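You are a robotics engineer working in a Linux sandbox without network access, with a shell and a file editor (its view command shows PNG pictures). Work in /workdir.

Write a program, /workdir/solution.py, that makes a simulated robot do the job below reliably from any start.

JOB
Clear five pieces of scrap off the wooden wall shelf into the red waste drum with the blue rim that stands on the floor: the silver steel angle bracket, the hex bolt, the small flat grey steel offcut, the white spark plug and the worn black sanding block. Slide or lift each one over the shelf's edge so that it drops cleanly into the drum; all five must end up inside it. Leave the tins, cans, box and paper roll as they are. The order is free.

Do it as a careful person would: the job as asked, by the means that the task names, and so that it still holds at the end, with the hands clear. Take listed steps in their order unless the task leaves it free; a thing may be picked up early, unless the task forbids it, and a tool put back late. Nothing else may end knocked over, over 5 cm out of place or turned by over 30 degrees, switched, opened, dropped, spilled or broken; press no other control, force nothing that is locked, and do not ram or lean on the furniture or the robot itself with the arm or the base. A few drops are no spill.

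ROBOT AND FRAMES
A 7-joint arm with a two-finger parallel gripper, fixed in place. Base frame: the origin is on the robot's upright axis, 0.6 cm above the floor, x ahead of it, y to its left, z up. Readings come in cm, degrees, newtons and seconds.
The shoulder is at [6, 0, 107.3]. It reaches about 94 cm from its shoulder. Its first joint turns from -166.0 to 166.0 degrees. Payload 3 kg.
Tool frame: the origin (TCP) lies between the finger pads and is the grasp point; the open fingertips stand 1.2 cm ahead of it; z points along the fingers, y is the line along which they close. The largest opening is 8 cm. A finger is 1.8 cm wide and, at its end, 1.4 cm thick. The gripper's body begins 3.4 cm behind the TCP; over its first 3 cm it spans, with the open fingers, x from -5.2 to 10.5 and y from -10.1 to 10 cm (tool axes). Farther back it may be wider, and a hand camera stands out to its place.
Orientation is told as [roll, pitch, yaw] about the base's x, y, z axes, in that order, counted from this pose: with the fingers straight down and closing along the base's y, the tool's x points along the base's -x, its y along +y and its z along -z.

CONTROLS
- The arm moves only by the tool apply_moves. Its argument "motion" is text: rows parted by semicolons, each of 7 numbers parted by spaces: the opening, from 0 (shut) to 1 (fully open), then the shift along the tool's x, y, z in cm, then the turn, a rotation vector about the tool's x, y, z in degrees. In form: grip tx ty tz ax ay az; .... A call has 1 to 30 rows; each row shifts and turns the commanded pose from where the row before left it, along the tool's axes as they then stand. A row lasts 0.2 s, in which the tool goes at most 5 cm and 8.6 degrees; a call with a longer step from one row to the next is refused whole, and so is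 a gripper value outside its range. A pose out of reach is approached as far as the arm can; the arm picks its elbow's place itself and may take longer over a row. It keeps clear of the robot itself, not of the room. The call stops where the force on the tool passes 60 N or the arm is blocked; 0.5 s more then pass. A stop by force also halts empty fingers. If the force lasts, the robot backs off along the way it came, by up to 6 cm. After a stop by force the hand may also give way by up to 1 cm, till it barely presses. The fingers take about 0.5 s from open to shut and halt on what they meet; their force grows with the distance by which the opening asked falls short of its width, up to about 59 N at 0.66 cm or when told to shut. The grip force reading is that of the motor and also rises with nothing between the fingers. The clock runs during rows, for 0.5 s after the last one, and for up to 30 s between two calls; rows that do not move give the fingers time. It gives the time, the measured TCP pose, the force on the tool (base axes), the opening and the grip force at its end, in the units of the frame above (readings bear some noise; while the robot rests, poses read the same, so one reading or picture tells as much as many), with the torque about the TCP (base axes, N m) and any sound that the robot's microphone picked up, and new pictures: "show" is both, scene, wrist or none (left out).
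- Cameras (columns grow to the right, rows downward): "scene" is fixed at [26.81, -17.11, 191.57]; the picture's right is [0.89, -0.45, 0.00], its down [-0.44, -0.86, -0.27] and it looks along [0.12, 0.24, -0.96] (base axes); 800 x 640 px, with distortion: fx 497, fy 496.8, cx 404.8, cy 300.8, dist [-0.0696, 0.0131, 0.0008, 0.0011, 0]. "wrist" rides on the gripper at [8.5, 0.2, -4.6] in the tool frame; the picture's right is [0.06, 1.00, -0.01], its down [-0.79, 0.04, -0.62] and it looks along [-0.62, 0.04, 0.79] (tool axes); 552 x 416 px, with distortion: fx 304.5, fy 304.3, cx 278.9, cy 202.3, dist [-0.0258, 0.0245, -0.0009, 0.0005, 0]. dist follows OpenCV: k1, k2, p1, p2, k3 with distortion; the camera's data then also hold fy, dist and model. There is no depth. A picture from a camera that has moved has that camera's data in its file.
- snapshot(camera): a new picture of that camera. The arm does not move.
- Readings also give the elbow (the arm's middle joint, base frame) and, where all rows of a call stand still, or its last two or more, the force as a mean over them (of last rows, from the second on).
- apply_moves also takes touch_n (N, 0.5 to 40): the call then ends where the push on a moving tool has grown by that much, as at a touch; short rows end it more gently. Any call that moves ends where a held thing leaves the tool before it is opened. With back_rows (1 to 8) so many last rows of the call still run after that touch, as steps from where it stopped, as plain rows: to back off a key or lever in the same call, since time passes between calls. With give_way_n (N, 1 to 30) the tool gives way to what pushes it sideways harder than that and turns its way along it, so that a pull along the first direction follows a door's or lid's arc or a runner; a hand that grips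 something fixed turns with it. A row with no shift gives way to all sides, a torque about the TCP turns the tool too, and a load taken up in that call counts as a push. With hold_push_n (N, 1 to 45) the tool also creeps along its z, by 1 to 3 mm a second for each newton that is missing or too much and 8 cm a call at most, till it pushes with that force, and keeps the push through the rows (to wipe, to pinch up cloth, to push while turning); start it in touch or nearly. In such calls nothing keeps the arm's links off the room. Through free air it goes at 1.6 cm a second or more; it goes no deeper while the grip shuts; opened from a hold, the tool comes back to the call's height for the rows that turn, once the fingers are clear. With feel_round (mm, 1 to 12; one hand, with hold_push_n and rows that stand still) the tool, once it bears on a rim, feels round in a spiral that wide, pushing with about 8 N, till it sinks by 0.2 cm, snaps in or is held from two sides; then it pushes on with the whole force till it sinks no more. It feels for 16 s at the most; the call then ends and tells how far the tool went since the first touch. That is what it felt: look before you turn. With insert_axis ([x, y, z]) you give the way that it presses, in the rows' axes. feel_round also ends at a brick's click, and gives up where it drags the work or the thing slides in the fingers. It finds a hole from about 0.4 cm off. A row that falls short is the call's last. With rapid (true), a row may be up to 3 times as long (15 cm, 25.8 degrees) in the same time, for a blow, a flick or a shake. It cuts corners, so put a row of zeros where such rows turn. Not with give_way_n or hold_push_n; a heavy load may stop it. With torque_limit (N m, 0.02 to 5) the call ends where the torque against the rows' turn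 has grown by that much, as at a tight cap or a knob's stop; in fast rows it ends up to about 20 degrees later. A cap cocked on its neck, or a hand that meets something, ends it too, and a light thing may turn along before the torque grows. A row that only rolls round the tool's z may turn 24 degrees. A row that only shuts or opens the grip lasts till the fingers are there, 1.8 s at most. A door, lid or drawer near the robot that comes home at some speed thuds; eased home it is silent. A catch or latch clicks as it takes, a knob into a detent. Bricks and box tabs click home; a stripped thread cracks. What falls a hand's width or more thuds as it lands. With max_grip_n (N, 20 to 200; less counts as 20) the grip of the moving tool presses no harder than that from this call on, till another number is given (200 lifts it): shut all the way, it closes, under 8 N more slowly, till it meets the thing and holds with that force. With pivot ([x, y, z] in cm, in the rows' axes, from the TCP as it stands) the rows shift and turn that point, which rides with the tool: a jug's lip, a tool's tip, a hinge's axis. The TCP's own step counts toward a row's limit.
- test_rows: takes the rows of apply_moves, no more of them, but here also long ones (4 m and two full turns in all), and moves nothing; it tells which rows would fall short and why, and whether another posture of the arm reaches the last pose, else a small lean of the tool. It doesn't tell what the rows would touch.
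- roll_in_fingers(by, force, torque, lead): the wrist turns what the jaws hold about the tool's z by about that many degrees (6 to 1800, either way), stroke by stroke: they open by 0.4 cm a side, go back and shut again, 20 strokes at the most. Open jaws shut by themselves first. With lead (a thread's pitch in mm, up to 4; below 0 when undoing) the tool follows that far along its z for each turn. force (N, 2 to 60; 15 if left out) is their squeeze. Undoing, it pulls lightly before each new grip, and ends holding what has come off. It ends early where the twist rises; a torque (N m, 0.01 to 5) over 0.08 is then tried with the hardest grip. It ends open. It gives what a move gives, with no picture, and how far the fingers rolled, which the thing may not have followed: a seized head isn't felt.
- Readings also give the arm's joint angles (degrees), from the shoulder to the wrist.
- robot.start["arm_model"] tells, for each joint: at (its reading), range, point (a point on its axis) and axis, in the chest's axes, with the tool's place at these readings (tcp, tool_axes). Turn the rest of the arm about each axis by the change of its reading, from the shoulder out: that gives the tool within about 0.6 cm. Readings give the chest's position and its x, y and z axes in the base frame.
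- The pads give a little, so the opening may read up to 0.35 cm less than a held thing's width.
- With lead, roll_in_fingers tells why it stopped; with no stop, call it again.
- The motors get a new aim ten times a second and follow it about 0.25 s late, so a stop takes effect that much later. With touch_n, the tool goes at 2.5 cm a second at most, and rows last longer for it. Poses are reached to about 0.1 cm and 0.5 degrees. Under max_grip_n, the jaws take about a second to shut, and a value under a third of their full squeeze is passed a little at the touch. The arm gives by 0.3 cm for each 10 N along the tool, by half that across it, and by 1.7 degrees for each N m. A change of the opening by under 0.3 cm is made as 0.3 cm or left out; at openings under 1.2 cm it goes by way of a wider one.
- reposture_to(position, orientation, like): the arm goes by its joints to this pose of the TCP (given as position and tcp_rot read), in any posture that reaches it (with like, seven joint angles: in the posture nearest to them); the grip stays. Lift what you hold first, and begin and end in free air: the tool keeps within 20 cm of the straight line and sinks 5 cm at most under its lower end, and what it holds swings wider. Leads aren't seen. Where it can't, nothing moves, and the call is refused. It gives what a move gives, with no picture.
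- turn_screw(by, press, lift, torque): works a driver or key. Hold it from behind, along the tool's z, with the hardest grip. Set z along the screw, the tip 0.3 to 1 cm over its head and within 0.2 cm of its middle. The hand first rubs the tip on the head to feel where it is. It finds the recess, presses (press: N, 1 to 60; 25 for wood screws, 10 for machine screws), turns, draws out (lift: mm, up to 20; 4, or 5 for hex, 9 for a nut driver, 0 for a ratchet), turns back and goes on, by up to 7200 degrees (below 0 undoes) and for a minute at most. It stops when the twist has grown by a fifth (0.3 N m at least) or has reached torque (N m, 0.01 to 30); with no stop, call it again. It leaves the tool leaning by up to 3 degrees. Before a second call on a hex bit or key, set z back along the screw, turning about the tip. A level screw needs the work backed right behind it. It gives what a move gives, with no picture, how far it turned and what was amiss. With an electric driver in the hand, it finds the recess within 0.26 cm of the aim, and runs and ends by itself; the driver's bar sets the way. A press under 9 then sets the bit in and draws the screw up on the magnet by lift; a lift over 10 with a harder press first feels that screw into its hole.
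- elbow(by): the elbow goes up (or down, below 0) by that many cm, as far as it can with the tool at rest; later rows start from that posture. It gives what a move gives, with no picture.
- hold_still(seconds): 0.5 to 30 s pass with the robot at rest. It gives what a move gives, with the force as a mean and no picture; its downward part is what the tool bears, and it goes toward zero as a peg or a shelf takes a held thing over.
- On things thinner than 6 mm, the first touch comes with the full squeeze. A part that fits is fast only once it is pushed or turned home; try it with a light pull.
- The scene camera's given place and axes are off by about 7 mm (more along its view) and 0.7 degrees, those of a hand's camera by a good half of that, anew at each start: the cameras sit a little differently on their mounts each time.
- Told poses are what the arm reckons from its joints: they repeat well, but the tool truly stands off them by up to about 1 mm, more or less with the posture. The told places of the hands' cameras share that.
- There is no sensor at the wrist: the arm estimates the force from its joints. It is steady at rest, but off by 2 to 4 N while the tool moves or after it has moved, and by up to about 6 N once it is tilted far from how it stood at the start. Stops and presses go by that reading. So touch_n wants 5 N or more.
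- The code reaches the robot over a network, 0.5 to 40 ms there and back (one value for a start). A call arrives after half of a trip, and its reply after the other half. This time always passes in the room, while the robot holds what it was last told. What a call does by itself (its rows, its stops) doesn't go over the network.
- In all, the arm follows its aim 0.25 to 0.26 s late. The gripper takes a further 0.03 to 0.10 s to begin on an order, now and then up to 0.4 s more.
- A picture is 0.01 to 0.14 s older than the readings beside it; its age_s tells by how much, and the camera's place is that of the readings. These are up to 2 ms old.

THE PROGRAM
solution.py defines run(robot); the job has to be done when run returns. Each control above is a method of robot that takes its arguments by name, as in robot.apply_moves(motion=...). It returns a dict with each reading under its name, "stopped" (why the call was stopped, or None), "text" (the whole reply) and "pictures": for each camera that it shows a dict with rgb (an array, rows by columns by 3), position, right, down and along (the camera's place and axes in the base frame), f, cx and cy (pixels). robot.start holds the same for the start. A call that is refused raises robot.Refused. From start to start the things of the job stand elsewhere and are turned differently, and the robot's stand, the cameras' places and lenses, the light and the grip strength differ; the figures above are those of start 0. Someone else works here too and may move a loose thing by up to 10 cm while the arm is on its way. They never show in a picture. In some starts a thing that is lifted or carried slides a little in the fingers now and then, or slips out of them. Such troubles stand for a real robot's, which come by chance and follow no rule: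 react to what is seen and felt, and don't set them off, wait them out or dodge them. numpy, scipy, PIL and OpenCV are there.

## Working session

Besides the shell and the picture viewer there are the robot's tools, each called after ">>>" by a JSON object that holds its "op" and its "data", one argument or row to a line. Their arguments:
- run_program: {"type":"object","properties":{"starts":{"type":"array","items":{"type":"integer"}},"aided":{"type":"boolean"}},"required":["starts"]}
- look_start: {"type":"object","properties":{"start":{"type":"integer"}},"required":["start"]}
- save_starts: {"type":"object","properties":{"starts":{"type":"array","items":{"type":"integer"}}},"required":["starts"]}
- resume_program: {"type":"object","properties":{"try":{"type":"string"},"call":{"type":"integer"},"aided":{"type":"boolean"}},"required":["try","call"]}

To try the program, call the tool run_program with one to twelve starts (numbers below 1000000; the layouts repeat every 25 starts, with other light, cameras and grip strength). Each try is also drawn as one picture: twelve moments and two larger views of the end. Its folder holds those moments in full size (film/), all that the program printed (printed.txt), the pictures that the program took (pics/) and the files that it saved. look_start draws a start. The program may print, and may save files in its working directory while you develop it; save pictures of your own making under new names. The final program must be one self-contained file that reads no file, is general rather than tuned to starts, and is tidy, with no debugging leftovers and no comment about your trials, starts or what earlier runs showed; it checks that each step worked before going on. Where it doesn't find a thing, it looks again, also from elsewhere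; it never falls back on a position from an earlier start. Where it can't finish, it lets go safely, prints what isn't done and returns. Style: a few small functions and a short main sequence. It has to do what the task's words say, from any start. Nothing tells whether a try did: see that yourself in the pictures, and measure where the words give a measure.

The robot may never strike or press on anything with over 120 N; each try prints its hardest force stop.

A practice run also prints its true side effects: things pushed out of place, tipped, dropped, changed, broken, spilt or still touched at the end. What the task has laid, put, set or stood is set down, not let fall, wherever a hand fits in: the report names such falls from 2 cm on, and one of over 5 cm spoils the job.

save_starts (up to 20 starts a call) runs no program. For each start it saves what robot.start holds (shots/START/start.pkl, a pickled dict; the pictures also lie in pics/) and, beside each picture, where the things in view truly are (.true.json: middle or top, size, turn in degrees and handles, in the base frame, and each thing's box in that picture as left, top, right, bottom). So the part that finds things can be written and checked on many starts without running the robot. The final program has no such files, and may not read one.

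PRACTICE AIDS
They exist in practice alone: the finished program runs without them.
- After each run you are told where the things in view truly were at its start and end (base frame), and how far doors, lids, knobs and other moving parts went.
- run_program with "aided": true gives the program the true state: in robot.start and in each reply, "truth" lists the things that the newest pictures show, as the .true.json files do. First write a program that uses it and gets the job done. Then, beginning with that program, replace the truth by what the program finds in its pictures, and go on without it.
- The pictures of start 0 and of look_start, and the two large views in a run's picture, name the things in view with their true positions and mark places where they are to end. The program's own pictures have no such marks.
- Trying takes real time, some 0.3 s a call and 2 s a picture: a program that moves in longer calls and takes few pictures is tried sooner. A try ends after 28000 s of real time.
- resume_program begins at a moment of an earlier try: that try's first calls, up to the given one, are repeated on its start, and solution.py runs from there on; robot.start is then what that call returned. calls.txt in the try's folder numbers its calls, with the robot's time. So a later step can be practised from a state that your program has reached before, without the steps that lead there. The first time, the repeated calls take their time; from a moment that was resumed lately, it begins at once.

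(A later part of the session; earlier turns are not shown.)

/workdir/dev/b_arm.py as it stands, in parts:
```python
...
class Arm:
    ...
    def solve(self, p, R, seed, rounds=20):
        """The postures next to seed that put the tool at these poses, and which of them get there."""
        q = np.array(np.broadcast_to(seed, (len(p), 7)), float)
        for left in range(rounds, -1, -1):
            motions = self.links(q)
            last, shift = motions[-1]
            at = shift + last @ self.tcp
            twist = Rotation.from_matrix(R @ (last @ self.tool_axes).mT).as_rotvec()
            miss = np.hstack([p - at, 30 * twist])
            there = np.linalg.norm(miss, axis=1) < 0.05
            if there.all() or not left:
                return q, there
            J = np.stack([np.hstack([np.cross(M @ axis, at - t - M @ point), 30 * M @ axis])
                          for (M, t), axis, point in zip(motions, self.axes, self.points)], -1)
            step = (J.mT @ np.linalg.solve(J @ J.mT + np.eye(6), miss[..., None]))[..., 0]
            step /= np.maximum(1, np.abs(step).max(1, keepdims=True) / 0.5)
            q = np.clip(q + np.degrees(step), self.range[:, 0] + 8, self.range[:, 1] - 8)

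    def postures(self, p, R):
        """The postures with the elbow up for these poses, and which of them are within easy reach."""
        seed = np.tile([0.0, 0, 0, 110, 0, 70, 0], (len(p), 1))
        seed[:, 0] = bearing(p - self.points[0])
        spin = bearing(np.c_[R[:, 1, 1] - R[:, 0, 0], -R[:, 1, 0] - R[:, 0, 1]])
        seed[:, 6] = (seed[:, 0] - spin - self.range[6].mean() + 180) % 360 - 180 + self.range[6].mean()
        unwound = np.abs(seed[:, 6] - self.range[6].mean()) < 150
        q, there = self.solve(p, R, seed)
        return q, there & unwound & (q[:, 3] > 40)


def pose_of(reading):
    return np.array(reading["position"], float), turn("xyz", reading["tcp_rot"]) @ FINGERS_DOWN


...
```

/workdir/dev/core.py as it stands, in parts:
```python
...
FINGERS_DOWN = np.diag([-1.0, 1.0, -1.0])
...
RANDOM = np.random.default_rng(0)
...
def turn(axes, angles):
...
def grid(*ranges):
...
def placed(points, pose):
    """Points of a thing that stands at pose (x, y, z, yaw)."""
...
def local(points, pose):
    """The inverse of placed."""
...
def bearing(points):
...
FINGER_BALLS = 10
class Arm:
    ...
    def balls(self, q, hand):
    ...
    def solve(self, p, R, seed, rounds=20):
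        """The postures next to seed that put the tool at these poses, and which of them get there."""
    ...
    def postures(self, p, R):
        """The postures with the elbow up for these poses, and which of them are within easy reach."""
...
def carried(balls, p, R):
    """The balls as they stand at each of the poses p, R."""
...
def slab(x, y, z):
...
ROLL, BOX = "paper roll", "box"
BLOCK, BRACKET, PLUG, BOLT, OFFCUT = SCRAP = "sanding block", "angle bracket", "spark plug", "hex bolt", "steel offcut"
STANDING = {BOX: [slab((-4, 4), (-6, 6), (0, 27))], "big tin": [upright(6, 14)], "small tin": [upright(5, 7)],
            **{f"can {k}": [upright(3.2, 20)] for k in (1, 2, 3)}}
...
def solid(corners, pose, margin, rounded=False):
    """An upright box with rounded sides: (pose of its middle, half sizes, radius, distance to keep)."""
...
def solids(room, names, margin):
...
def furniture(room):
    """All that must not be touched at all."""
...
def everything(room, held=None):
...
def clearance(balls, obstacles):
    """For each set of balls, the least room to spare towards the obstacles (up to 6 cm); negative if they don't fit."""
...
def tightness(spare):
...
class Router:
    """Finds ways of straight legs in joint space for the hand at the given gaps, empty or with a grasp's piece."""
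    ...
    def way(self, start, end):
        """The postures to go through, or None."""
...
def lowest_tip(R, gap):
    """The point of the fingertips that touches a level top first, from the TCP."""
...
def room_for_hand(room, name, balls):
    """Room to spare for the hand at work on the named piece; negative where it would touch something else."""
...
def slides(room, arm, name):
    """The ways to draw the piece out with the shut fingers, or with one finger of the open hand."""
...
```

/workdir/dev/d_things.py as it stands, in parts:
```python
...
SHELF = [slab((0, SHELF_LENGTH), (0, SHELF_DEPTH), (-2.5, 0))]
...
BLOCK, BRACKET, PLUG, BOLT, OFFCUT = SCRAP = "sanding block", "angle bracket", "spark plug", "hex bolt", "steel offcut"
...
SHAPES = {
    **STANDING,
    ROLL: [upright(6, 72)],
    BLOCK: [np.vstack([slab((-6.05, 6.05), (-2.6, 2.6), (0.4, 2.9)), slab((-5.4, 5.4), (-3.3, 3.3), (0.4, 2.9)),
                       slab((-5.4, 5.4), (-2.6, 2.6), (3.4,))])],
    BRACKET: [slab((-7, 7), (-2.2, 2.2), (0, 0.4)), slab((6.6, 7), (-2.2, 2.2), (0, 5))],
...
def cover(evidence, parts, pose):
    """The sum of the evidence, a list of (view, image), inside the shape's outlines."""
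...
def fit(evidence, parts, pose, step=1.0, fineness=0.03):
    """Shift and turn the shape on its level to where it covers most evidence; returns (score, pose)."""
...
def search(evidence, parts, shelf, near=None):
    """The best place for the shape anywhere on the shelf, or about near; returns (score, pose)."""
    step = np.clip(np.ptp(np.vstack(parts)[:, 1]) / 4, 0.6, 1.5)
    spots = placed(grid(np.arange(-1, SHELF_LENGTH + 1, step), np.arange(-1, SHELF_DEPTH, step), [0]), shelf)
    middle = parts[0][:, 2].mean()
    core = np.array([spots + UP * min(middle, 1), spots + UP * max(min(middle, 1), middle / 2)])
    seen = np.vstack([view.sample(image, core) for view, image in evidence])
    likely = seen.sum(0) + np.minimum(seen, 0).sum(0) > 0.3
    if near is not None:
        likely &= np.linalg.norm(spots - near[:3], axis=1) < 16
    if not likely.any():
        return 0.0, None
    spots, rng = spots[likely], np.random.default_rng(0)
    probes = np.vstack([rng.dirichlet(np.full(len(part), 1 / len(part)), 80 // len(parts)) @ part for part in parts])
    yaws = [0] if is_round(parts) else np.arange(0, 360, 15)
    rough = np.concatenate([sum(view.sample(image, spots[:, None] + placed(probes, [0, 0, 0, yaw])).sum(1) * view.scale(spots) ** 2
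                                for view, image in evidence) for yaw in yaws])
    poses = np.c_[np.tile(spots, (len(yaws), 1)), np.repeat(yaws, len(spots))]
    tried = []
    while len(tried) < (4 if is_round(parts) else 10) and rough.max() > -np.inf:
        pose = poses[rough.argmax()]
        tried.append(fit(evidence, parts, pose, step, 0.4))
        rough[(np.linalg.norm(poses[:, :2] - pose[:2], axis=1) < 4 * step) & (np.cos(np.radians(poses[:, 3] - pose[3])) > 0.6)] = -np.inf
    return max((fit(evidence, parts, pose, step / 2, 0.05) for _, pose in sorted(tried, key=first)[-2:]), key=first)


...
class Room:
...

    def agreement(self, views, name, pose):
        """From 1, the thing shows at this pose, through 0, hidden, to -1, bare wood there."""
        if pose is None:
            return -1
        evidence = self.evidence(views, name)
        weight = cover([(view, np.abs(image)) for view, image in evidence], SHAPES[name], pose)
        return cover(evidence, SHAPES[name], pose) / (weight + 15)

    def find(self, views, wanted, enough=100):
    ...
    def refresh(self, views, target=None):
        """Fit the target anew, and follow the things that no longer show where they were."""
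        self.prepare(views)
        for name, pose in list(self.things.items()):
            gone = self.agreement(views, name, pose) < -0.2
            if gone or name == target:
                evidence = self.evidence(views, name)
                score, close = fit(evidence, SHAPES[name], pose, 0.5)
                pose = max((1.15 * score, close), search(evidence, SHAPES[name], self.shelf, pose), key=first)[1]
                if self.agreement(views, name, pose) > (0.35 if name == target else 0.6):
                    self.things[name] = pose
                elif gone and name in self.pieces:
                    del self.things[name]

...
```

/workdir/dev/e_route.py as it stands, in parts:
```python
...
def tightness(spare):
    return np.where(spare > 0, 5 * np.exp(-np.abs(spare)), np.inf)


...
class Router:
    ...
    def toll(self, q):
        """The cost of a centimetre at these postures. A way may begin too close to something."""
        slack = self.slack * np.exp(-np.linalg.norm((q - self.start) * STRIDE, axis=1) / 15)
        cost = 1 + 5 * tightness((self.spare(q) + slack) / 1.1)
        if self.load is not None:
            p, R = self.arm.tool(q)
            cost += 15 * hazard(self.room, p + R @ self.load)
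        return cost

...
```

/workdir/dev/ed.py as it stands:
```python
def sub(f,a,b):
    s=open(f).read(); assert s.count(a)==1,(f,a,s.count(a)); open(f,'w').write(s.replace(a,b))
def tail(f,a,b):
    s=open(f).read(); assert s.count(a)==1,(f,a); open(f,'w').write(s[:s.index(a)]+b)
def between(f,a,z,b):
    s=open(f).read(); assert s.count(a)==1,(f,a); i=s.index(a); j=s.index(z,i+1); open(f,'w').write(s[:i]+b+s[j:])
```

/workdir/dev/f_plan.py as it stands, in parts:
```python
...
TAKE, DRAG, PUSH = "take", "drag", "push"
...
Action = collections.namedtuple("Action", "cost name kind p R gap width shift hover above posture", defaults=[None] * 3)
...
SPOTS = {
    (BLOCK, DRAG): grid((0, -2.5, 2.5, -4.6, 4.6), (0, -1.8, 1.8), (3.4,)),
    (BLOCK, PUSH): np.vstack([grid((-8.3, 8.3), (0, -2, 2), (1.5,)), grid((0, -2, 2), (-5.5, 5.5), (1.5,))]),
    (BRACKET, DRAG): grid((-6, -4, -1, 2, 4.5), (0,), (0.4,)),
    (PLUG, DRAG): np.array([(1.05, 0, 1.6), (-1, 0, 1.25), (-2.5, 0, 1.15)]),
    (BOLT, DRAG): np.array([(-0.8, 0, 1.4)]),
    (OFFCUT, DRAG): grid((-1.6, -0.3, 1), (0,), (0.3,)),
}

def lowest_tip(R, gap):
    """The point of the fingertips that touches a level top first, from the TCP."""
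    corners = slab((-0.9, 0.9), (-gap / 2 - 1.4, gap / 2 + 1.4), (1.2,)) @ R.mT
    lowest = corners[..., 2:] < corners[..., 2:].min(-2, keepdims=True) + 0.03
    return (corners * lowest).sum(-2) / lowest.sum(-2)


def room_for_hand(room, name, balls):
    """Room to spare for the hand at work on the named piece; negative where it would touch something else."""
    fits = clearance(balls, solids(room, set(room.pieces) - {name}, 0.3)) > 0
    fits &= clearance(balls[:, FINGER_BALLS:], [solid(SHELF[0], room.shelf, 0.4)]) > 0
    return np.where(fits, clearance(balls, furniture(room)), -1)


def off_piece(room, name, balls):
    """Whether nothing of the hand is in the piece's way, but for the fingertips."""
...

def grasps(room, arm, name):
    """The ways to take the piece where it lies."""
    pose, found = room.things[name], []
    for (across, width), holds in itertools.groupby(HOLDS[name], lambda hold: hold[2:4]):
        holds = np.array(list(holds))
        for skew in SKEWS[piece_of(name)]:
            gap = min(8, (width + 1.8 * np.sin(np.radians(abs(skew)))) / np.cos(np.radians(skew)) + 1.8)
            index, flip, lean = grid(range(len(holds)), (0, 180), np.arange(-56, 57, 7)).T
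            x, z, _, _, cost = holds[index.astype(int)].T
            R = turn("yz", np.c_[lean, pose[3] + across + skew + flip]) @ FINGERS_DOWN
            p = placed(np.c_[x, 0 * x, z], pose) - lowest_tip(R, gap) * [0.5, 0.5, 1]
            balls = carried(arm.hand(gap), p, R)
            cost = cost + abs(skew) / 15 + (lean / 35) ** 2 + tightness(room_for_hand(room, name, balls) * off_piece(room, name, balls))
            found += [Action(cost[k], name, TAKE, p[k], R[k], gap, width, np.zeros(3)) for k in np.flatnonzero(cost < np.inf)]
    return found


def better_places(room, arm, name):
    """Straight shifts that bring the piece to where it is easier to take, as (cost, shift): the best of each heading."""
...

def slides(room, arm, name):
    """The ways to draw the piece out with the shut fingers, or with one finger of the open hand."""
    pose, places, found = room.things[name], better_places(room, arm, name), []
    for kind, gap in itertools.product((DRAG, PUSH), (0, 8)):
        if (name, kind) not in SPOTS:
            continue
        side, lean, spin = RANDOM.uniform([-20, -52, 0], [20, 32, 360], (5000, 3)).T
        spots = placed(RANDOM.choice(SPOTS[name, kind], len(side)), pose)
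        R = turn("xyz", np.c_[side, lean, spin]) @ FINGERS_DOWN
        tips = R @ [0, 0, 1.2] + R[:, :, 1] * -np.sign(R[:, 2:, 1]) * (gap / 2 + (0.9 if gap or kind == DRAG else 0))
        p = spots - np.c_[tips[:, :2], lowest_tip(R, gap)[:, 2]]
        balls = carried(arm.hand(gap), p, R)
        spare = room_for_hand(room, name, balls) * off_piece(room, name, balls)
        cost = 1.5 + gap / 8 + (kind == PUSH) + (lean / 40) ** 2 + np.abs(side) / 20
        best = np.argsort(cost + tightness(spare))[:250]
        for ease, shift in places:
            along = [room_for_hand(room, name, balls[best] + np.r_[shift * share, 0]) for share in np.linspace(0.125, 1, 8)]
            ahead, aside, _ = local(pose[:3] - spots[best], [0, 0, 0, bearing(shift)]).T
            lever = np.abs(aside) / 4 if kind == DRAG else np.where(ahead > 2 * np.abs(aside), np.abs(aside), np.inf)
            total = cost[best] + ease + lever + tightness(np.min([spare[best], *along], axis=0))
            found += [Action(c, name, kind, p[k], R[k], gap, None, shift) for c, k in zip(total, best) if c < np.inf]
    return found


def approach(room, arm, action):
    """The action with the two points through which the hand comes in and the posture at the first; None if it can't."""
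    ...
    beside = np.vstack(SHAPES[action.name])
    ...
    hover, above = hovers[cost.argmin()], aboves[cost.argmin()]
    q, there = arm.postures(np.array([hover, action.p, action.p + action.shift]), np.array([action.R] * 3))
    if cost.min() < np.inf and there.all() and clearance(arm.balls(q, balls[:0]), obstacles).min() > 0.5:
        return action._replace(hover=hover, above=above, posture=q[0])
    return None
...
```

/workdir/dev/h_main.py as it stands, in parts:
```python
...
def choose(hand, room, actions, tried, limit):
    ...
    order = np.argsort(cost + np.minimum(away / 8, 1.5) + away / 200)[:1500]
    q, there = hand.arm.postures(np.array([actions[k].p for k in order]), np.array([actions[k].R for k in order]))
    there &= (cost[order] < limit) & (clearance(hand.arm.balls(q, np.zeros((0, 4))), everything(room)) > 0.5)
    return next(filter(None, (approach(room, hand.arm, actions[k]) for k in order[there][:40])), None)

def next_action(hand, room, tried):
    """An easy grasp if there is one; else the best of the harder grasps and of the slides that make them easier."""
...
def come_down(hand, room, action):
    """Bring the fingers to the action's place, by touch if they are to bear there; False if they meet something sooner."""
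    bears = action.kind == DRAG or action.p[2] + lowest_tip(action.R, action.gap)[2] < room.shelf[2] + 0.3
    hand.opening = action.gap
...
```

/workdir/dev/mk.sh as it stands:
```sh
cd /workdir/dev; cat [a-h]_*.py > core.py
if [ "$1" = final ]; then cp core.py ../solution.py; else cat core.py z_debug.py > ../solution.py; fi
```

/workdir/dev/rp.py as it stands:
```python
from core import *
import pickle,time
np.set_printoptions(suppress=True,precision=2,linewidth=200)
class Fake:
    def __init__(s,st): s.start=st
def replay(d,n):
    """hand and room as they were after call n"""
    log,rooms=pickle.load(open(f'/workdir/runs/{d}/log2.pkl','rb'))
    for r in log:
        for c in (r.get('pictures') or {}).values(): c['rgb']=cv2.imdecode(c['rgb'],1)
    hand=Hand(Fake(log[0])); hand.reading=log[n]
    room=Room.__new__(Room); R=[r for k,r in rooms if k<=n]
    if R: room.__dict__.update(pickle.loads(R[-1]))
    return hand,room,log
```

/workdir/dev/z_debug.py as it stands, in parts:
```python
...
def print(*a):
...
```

View /workdir/pics/sheet.png

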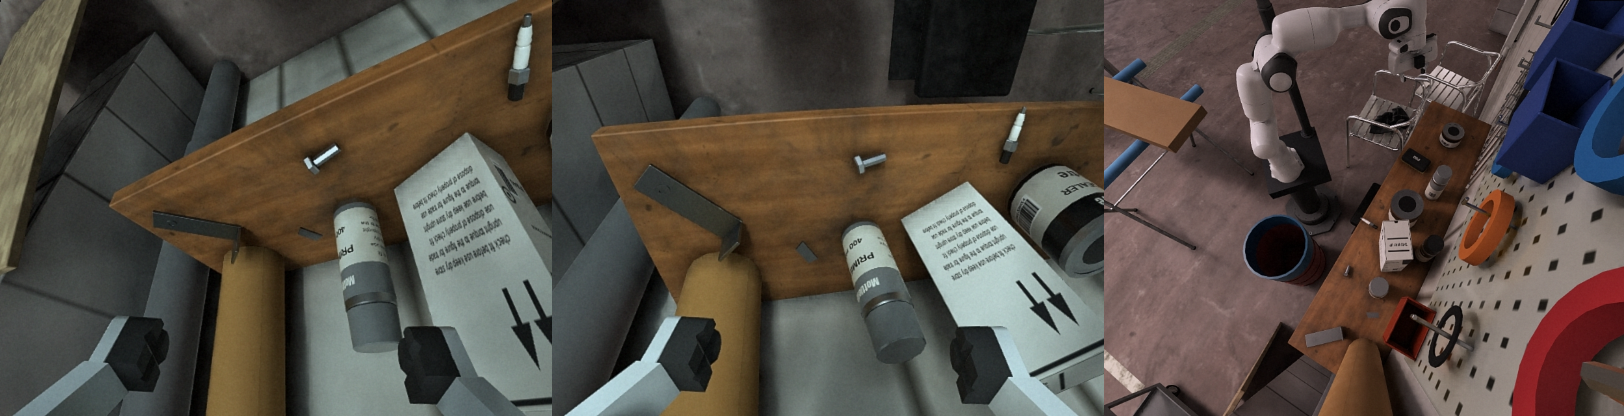

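```bash
cd /workdir/dev; cat > t16.py <<'E'
from rp import *
hand,room,log=replay('024_start13',100); del room.things[BRACKET]; arm=hand.arm; name=OFFCUT; pose=room.things[name]
sl=slides(room,hand.arm,OFFCUT); print(len(sl), np.sort([a.cost for a in sl])[:10])
if sl:
    q,there=arm.postures(np.array([a.p for a in sl]),np.array([a.R for a in sl])); print(there.sum(), q[:,3].max())
    c=clearance(arm.balls(q,np.zeros((0,4))),everything(room)); print(np.sort(c[there])[-10:], np.sort(c)[-10:])
for gap in (0,3,5.5,8):
    N=150000
    X=RANDOM.uniform([-25,-75,0,-2.2,-.7],[25,50,360,2,.7],(N,5))
    side,lean,spin,x,y=X.T
    spots=placed(np.c_[x,y,0*x+.3],pose)
    R = turn("xyz", np.c_[side, lean, spin+room.shelf[3]]) @ FINGERS_DOWN
    tips = R @ [0, 0, 1.2] + R[:, :, 1] * -np.sign(R[:, 2:, 1]) * (gap / 2 + 0.9)
    p = spots - np.c_[tips[:, :2], lowest_tip(R, gap)[:, 2]]
    sp=np.concatenate([room_for_hand(room,name,carried(arm.hand(gap),p[k:k+5000],R[k:k+5000])) for k in range(0,N,5000)])
    o=np.argsort(-sp)[:300]; q,there=arm.postures(p[o],R[o]); c=clearance(arm.balls(q,np.zeros((0,4))),everything(room))
    print('gap',gap,(sp>0).sum())
    for k in list(range(4))+[k for k in range(4,300) if there[k] and c[k]>.5][:3]: print('  ',sp[o[k]].round(2),X[o[k]].round(1),there[k],c[k].round(1),q[k].round())
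E
python t16.py
```

```text
0 []
gap 0 67
   0.92 [20.5 -2.8 47.1  1.5 -0.2] False -0.4 [ 6. 78. 12. 14.  7. 82.  9.]
   0.88 [20.5 -5.6 42.8  1.8  0. ] False -1.2 [ 6. 69.  9. 31. 11. 70. 10.]
   0.87 [24.3 -7.6 43.   1.5  0.5] False -0.9 [ 7. 72.  6. 27. 18. 70.  7.]
   0.84 [24.5 -3.2 44.2  1.1 -0.3] False -0.9 [ 6. 81. 14. 14.  9. 81. 11.]
gap 3 48
   0.56 [22.5 -1.5 49.3  1.7 -0.1] False -0.1 [ 7. 78. 11. 14. 10. 84.  7.]
   0.54 [ 22.9  11.7 343.4  -1.6  -0.3] False -3.1 [ 9. 75.  9. 22.  8. 63. 75.]
   0.53 [ -1.9  48.8 286.    1.3  -0.3] False 2.8 [ 1. 48. 12. 76. 53. 37. 90.]
   0.5 [-11.8  48.2 279.6   2.   -0.5] False 5.0 [ -37.   90.   85.   73.  -55.   46. -201.]
gap 5.5 21
   0.62 [-0.1 -9.7 32.1  1.5  0.3] False -2.7 [11. 65. -1. 37. -4. 69. 28.]
   0.59 [-0.1 -8.3 27.6  2.  -0.5] True -2.1 [11. 60. -1. 45. -4. 68. 33.]
   0.58 [ 22.9   3.1 340.    0.7   0.3] False -3.4 [10. 69.  4. 32.  4. 57. 79.]
   0.44 [ 20.9   9.2 340.1  -0.3  -0.6] False -3.0 [ 9. 67.  8. 36.  5. 58. 79.]
   -0.41 [  0.7 -24.6 133.5   1.9  -0.2] True 0.8 [  6.  57.   3.  51.  24.  69. -86.]
   -0.65 [  5.6 -27.  116.4   1.4  -0.5] True 0.5 [  7.  54.   3.  57.  27.  62. -72.]
gap 8 54
   1.16 [-0.2 -8.7 33.5  1.7 -0. ] True -1.9 [10. 61. -1. 44. -4. 67. 26.]
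   0.77 [ -0.7 -10.3  26.3   1.4  -0.2] True -1.4 [11. 57. -1. 51. -6. 64. 36.]
   0.65 [-15.9  49.6 297.5   2.   -0.5] False 6.0 [-0. 55.  5. 59. 51. 72. 86.]
   0.63 [ -2.2 -11.   25.9   2.   -0.4] True -0.9 [12. 56. -1. 53. -8. 63. 37.]
   0.32 [  2.1 -25.4 126.6   1.7   0.2] True 0.9 [  7.  53.   3.  59.  25.  63. -81.]
   0.22 [  5.4 -27.4 133.5   1.5  -0.6] True 1.8 [  6.  58.   2.  50.  27.  74. -87.]
   0.17 [  5.7 -26.  126.4   1.5  -0.4] True 1.2 [  7.  55.   2.  54.  26.  69. -81.]
```

```bash
cd /workdir/dev; cat > t17.py <<'E'
from rp import *
hand,room,log=replay('024_start13',100); del room.things[BRACKET]; arm=hand.arm; name=OFFCUT; pose=room.things[name]
N=[*[n for n in [*STANDING,ROLL] if n in room.things],'own1','own2','own3','wall','spanners','bluebins','redbin','pipe','ply','chairs']
def mk(X,gap):
    side,lean,spin,x,y=X.T[:5]
    spots=placed(np.c_[x,y,0*x+.3],pose)
    R = turn("xyz", np.c_[side, lean, spin+room.shelf[3]]) @ FINGERS_DOWN
    tips = R @ [0, 0, 1.2] + R[:, :, 1] * -np.sign(R[:, 2:, 1]) * (gap / 2 + 0.9)
    return spots - np.c_[tips[:, :2], lowest_tip(R, gap)[:, 2]],R
def ev(X,gap):
    p,R=mk(X,gap); q,there=arm.postures(p,R); q[:,2]+=X[:,5]; q,there=arm.solve(p,R,q)
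    return np.where(there&(q[:,3]>25),np.minimum(room_for_hand(room,name,carried(arm.hand(gap),p,R)),clearance(arm.balls(q,np.zeros((0,4))),everything(room))),-9),q
for gap,X in [(8,[-2,-8.7,33.5,1.7,0,0]),(8,[3,-25,127,1.7,0,0]),(0,[20,-5,45,1.5,0,0]),(8,[-15,49,297,1.8,0,0]),(8,[-5,-60,90,1.8,0,0]),(8,[5,-60,90,1.8,0,0]),(8,[5,10,210,1.8,0,0])]:
    X=np.array(X,float)
    for it in range(25):
        Y=X+RANDOM.normal(size=(200,6))*[3,4,6,.3,.2,15]*np.linspace(0,1,200)[:,None]*.92**it; Y[:,3]=Y[:,3].clip(-2,1.8); Y[:,4]=Y[:,4].clip(-.5,.5)
        Y[:,0]=np.sign(X[0])*np.maximum(2,np.abs(Y[:,0]))
        s,q=ev(Y,gap); X=Y[s.argmax()]
    s,q=ev(X[None],gap); B=arm.balls(q,arm.hand(gap))[0]
    c=sorted((clearance(b[None,None],[o])[0].round(2),k,n) for k,b in enumerate(B) for n,o in zip(N,furniture(room)))
    print(gap,X.round(1),s,q.round(),[(float(a),b,c) for a,b,c in c[:5]])
print(len(arm.hand(8)))
E
python t17.py
```

```text
8 [ -2.  -13.   28.9   1.8   0.2  69.3] [0.71] [[ -6.  61.  34.  52. -42.  66.  45.]] [(0.67, 32, 'can 1'), (0.74, 54, 'can 1'), (0.75, 61, 'can 1'), (1.02, 30, 'can 1'), (1.09, 55, 'can 1')]
8 [  2.  -26.4 135.1   1.8  -0.4  -3.4] [0.62] [[  7.  54.   1.  56.  28.  69. -90.]] [(0.62, 44, 'paper roll'), (0.62, 49, 'can 1'), (0.63, 36, 'paper roll'), (0.64, 43, 'paper roll'), (0.73, 20, 'paper roll')]
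0 [28.4 -5.  45.2  1.8 -0.4 23.8] [0.76] [[ 2. 72. 17. 27. 11. 72.  6.]] [(0.73, 46, 'can 1'), (0.75, 47, 'can 1'), (0.76, 61, 'can 1'), (0.85, 31, 'can 1'), (0.87, 18, 'can 1')]
8 [-10.5  54.4 299.1   1.8  -0.5 -10. ] [1.2] [[ 2. 51.  3. 68. 60. 66. 78.]] [(1.2, 57, 'can 1'), (1.21, 5, 'can 1'), (1.22, 45, 'paper roll'), (1.35, 46, 'paper roll'), (1.47, 18, 'paper roll')]
8 [ -5.  -60.   90.    1.8   0.    0. ] [-1.] [[-14.  58.  37.  74.  52.   7. -95.]] [(-0.25, 6, 'paper roll'), (0.07, 5, 'paper roll'), (0.32, 7, 'paper roll'), (1.04, 37, 'can 1'), (1.06, 8, 'paper roll')]
8 [  5.  -60.   90.    1.8   0.    0. ] [-1.] [[ -12.   48.   35.   85.   71.   14. -108.]] [(-3.47, 2, 'can 1'), (-3.02, 1, 'can 1'), (-2.72, 3, 'can 1'), (-2.42, 0, 'can 1'), (-1.67, 4, 'can 1')]
8 [  2.    7.4 184.9   1.8  -0.3  77.3] [-0.45] [[  -5.   65.   41.   44.  -45.   79. -112.]] [(-0.45, 51, 'can 1'), (-0.45, 61, 'can 1'), (-0.44, 54, 'can 1'), (-0.03, 56, 'redbin'), (0.07, 53, 'can 1')]
60
```

```bash
cd /workdir/dev; python - <<'E'
from ed import *
between('f_plan.py','def slides(','def approach(','''def finger_poses(room, arm, name, kind, gap):
    """Costs, room to spare, spots and tool poses for a fingertip on or beside the piece, bred from random ones."""
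    spots = placed(RANDOM.choice(SPOTS[name, kind], 6000), room.things[name])
    angles = RANDOM.uniform([-24, -32, 0], [24, 62, 360], spots.shape)
    for spread in (5, 2, None):
        R = turn("xyz", angles) @ FINGERS_DOWN
        tips = R @ [0, 0, 1.2] + R[:, :, 1] * -np.sign(R[:, 2:, 1]) * (gap / 2 + (0.9 if gap or kind == DRAG else 0))
        p = spots - np.c_[tips[:, :2], lowest_tip(R, gap)[:, 2]]
        spare = room_for_hand(room, name, carried(arm.hand(gap), p, R), at_piece=True)
        cost = 1.5 + gap / 8 + (angles[:, 1] / 45) ** 2 + np.abs(angles[:, 0]) / 20
        best = np.argsort(cost + 5 * np.exp(-spare))[:1200]
        best = best[within_reach(room, arm, p[best], R[best])][:250]
        if spread is None or not len(best):
            return cost[best], spare[best], spots[best], p[best], R[best]
        offspring = np.tile(best, 4)
        spots, angles = spots[offspring], angles[offspring]
        angles[len(best):] += RANDOM.normal(0, spread, (3 * len(best), 3))


def slides(room, arm, name):
    """The ways to draw the piece out with the shut fingers, or with one finger of the open hand."""
    pose, places, found = room.things[name], better_places(room, arm, name), []
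    for kind, gap in itertools.product([kind for piece, kind in SPOTS if piece == name], (0, 8)):
        cost, spare, spots, p, R = finger_poses(room, arm, name, kind, gap)
        balls = carried(arm.hand(gap), p, R)
        for ease, shift in places if len(p) else []:
            along = [room_for_hand(room, name, balls + np.r_[shift * share, 0]) for share in np.linspace(0.1, 1, 10)]
            ahead, aside, _ = local(pose[:3] - spots, [0, 0, 0, bearing(shift)]).T
            lever = np.abs(aside) / 4 if kind == DRAG else np.where(ahead > 2 * np.abs(aside), np.abs(aside) / 2, np.inf)
            total = cost + ease + lever + tightness(np.min([spare, *along], axis=0)) + ((name, kind) == (BLOCK, DRAG))
            found += [Action(total[k], name, kind, p[k], R[k], gap, None, shift) for k in np.flatnonzero(total < np.inf)]
    return found


''')
between('f_plan.py','def room_for_hand(','def grasps(','''def room_for_hand(room, name, balls, at_piece=False):
    """Room to spare for the hand at work on the named piece, which only the fingertips may touch; negative if there is none."""
    fits = clearance(balls, solids(room, set(room.pieces) - {name}, 0.3)) > 0
    fits &= clearance(balls[:, FINGER_BALLS:], [solid(SHELF[0], room.shelf, 0.4)]) > 0
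    if at_piece:
        fits &= clearance(balls[:, FINGER_BALLS:], solids(room, [name], 0.2)) > 0
        fits &= clearance(balls[:, :FINGER_BALLS] + [0, 0, 0.4, 0], solids(room, [name], 0)) > 0
    return np.where(fits, clearance(balls, furniture(room)), -5)


def within_reach(room, arm, p, R):
    """Whether the arm gets the tool to these poses with its forearm and elbow clear."""
    q, there = arm.postures(p, R)
    return there & (clearance(arm.balls(q, np.zeros((0, 4))), everything(room)) > 0.5)


''')
sub('f_plan.py','''            balls = carried(arm.hand(gap), p, R)
            cost = cost + abs(skew) / 15 + (lean / 35) ** 2 + tightness(room_for_hand(room, name, balls) * off_piece(room, name, balls))
''','''            spare = room_for_hand(room, name, carried(arm.hand(gap), p, R), at_piece=True)
            cost = cost + abs(skew) / 15 + (lean / 35) ** 2 + tightness(spare)
''')
sub('f_plan.py','np.arange(-56, 57, 7)','np.arange(-35, 57, 7)')
sub('f_plan.py','''    q, there = arm.postures(np.array([hover, action.p, action.p + action.shift]), np.array([action.R] * 3))
    if cost.min() < np.inf and there.all() and clearance(arm.balls(q, balls[:0]), obstacles).min() > 0.5:
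        return action._replace(hover=hover, above=above, posture=q[0])''','''    p, R = np.array([hover, action.p, action.p + action.shift]), np.array([action.R] * 3)
    if cost.min() < np.inf and within_reach(room, arm, p, R).all():
        return action._replace(hover=hover, above=above, posture=arm.postures(p, R)[0][0])''')
sub('f_plan.py','''(OFFCUT, DRAG): grid((-1.6, -0.3, 1), (0,), (0.3,)),''','''(OFFCUT, DRAG): grid((-1.6, -0.2, 1.4), (0,), (0.3,)),''')
sub('h_main.py','''    q, there = hand.arm.postures(np.array([actions[k].p for k in order]), np.array([actions[k].R for k in order]))
    there &= (cost[order] < limit) & (clearance(hand.arm.balls(q, np.zeros((0, 4))), everything(room)) > 0.5)
    return next(filter(None, (approach(room, hand.arm, actions[k]) for k in order[there][:40])), None)''',
'''    fine = within_reach(room, hand.arm, np.array([actions[k].p for k in order]), np.array([actions[k].R for k in order]))
    return next(filter(None, (approach(room, hand.arm, actions[k]) for k in order[fine & (cost[order] < limit)][:300])), None)''')
sub('d_things.py','''    return max((fit(evidence, parts, pose, step / 2, 0.05) for _, pose in sorted(tried, key=first)[-2:]), key=first)''',
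'''    best = [pose + [0, 0, 0, flip] for _, pose in sorted(tried, key=first)[-2:] for flip in yaws[::12]]
    return max((fit(evidence, parts, pose, step / 2, 0.05) for pose in best), key=first)''')
sub('d_things.py','''    def agreement(self, views, name, pose):
        """From 1, the thing shows at this pose, through 0, hidden, to -1, bare wood there."""
        if pose is None:
            return -1
        evidence = self.evidence(views, name)
        weight = cover([(view, np.abs(image)) for view, image in evidence], SHAPES[name], pose)
        return cover(evidence, SHAPES[name], pose) / (weight + 15)
''','''    def agreement(self, views, name, pose, size=1.0):
        """From 1, the thing shows at this pose, through 0, hidden, to -1, bare wood there."""
        if pose is None:
            return -1
        evidence, parts = self.evidence(views, name), [size * part + (1 - size) * part.mean(0) for part in SHAPES[name]]
        return cover(evidence, parts, pose) / (cover([(view, np.abs(image)) for view, image in evidence], parts, pose) + 15)
''')
sub('d_things.py','gone = self.agreement(views, name, pose) < -0.2','gone = self.agreement(views, name, pose, 1 if name == target else 0.6) < -0.2')
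E
sh mk.sh; python - <<'E'
from rp import *
hand,room,log=replay('024_start13',100); del room.things[BRACKET]; arm=hand.arm
for k in range(3):
    t=time.time(); a=next_action(hand,room,[]); print(time.time()-t,a and (a.cost,a.gap,room_for_hand(room,a.name,carried(arm.hand(a.gap),a.p[None],a.R[None])),local(a.shift,[0,0,0,room.shelf[3]]),local(a.hover,room.shelf),len(Router(room,arm,[8]).way(hand.posture,a.posture))))
E
```

```text
1.5979688167572021 (np.float64(9.2953740601029), 8, array([0.08]), array([  5.13, -14.1 ,   0.  ]), array([105.73,   7.53,   7.74]), 1)
1.536264419555664 (np.float64(9.24384713998952), 8, array([0.01]), array([  5.13, -14.1 ,   0.  ]), array([105.52,   8.09,   7.29]), 1)
1.5188310146331787 None
```

```bash
cd /workdir/dev; python - <<'E'
from ed import *
between('f_plan.py','def lowest_tip(','def room_for_hand(','''def lowest_tip(R, offset=0.0):
    """Where the lower fingertip, offset cm from the tool's axis, bears on a level top; counted from the TCP."""
    corners = slab((-0.9, 0.9), (-0.7, 0.7), (1.2,)) @ R.mT - offset * np.sign(R[:, 2:, 1:2]) * R[:, None, :, 1]
    weights = np.exp(-corners[..., 2:] / 0.4)
    return np.c_[(corners[..., :2] * weights).sum(1) / weights.sum(1), corners[..., 2].min(1)]


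''')
sub('f_plan.py','lowest_tip(R, gap) * [0.5, 0.5, 1]','lowest_tip(R) * [0.5, 0.5, 1]')
sub('f_plan.py','''        tips = R @ [0, 0, 1.2] + R[:, :, 1] * -np.sign(R[:, 2:, 1]) * (gap / 2 + (0.9 if gap or kind == DRAG else 0))
        p = spots - np.c_[tips[:, :2], lowest_tip(R, gap)[:, 2]]
''','''        p = spots - lowest_tip(R, gap / 2 + (0.7 if gap or kind == DRAG else 0))
''')
sub('f_plan.py','grid((-1.6, -0.2, 1.4), (0,), (0.3,))','grid((-1.7, -0.2, 1.4), (-0.3, 0, 0.3), (0.3,))')
sub('h_main.py','lowest_tip(action.R, action.gap)[2]','lowest_tip(action.R[None])[0, 2]')
sub('b_arm.py','''            q = np.clip(q + np.degrees(step), self.range[:, 0] + 8, self.range[:, 1] - 8)
''','''            q += np.degrees(step)
            q[:, :6] = q[:, :6].clip(self.range[:6, 0] + 8, self.range[:6, 1] - 8)

    def unwound(self, q, margin):
        return (q[:, 6] > self.range[6, 0] + margin) & (q[:, 6] < self.range[6, 1] - margin)
''')
between('b_arm.py','''        spin = bearing(''','''def pose_of''','''        seed[:, 6] = seed[:, 0] - bearing(np.c_[R[:, 1, 1] - R[:, 0, 0], -R[:, 1, 0] - R[:, 0, 1]])
        q, there = self.solve(p, R, seed)
        q[:, 6] = (q[:, 6] - self.range[6, 0]) % 360 + self.range[6, 0]
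        return q, there & self.unwound(q, 13) & (q[:, 3] > 38)


''')
sub('e_route.py','''        cost = 1 + 5 * tightness((self.spare(q) + slack) / 1.1)
''','''        cost = np.where(self.arm.unwound(q, 7), 1, np.inf) + 5 * tightness((self.spare(q) + slack) / 1.1)
''')
E
sh mk.sh; cat > t18.py <<'E'
from rp import *
hand,room,log=replay('024_start13',100); del room.things[BRACKET]; arm=hand.arm
for k in range(6):
    t=time.time(); a=next_action(hand,room,[]); print(round(time.time()-t),a and (round(a.cost,1),a.gap,room_for_hand(room,a.name,carried(arm.hand(a.gap),a.p[None],a.R[None])),Rotation.from_matrix(turn('z',-room.shelf[3])@a.R@FINGERS_DOWN).as_euler('xyz',degrees=True),local(a.shift,[0,0,0,room.shelf[3]]),local(a.hover,room.shelf),len(Router(room,arm,[8]).way(hand.posture,a.posture))))
E
python t18.py
```

```text
2 (np.float64(9.5), 8, array([0.42]), array([-15.33,  55.03, -64.09]), array([  5.13, -14.1 ,   0.  ]), array([106.2 ,  11.43,   8.02]), 2)
2 (np.float64(9.6), 8, array([0.3]), array([-13.06,  50.51, -61.77]), array([  5.13, -14.1 ,   0.  ]), array([105.92,   7.27,   8.01]), 2)
2 (np.float64(9.3), 8, array([0.3]), array([ -5.73,  51.05, -56.02]), array([  5.13, -14.1 ,   0.  ]), array([106.13,   7.4 ,   7.59]), 2)
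2 (np.float64(9.9), 8, array([0.14]), array([ -5.75,  50.65, -50.78]), array([  5.13, -14.1 ,   0.  ]), array([106.25,   7.12,   7.6 ]), 2)
2 (np.float64(9.1), 8, array([0.4]), array([ -8.66,  52.57, -55.18]), array([  5.13, -14.1 ,   0.  ]), array([106.22,   7.05,   7.73]), 2)
2 (np.float64(9.7), 8, array([0.19]), array([ -4.92,  49.83, -54.76]), array([  5.13, -14.1 ,   0.  ]), array([106.37,   7.6 ,   7.56]), 2)
```

```bash
cd /workdir/dev; python - <<'E'
from ed import *
sub('e_route.py','np.where(spare > 0, 5 * np.exp(-np.abs(spare)), np.inf)','np.where(spare > 0, 3.5 * np.exp(-np.abs(spare) / 2) / (np.abs(spare) + 0.3), np.inf)')
sub('f_plan.py','cost + 5 * np.exp(-spare))[:1200]','cost + np.where(spare > 0, tightness(spare), 12 - 10 * spare))[:1200]')
sub('f_plan.py','for spread in (5, 2, None):','for spread in (6, 4, 2, 1, None):')
sub('f_plan.py','''        angles[len(best):] +=''','''        spots[-len(best):] = placed(RANDOM.choice(SPOTS[name, kind], len(best)), room.things[name])
        angles[len(best):] +=''')
E
sh mk.sh; python t18.py
```

```text
2 (np.float64(10.2), 8, array([0.34]), array([ -5.98,  50.55, -55.18]), array([  5.13, -14.1 ,   0.  ]), array([106.18,   7.39,   7.61]), 1)
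2 (np.float64(11.0), 8, array([0.27]), array([ -4.76,  51.37, -55.47]), array([  5.13, -14.1 ,   0.  ]), array([106.38,   7.53,   7.53]), 1)
2 (np.float64(9.4), 8, array([0.51]), array([-11.5 ,  53.76, -59.78]), array([  5.13, -14.1 ,   0.  ]), array([106.15,  11.52,   7.86]), 2)
2 (np.float64(8.9), 8, array([0.56]), array([ -7.86,  53.29, -55.79]), array([  5.13, -14.1 ,   0.  ]), array([106.16,  11.54,   7.67]), 2)
2 (np.float64(9.7), 8, array([0.44]), array([-11.37,  51.67, -59.85]), array([  5.13, -14.1 ,   0.  ]), array([106.  ,   7.17,   7.9 ]), 1)
2 (np.float64(11.0), 8, array([0.27]), array([ -9.03,  49.15, -58.08]), array([  5.13, -14.1 ,   0.  ]), array([109.51,   9.03,   7.81]), 2)
```

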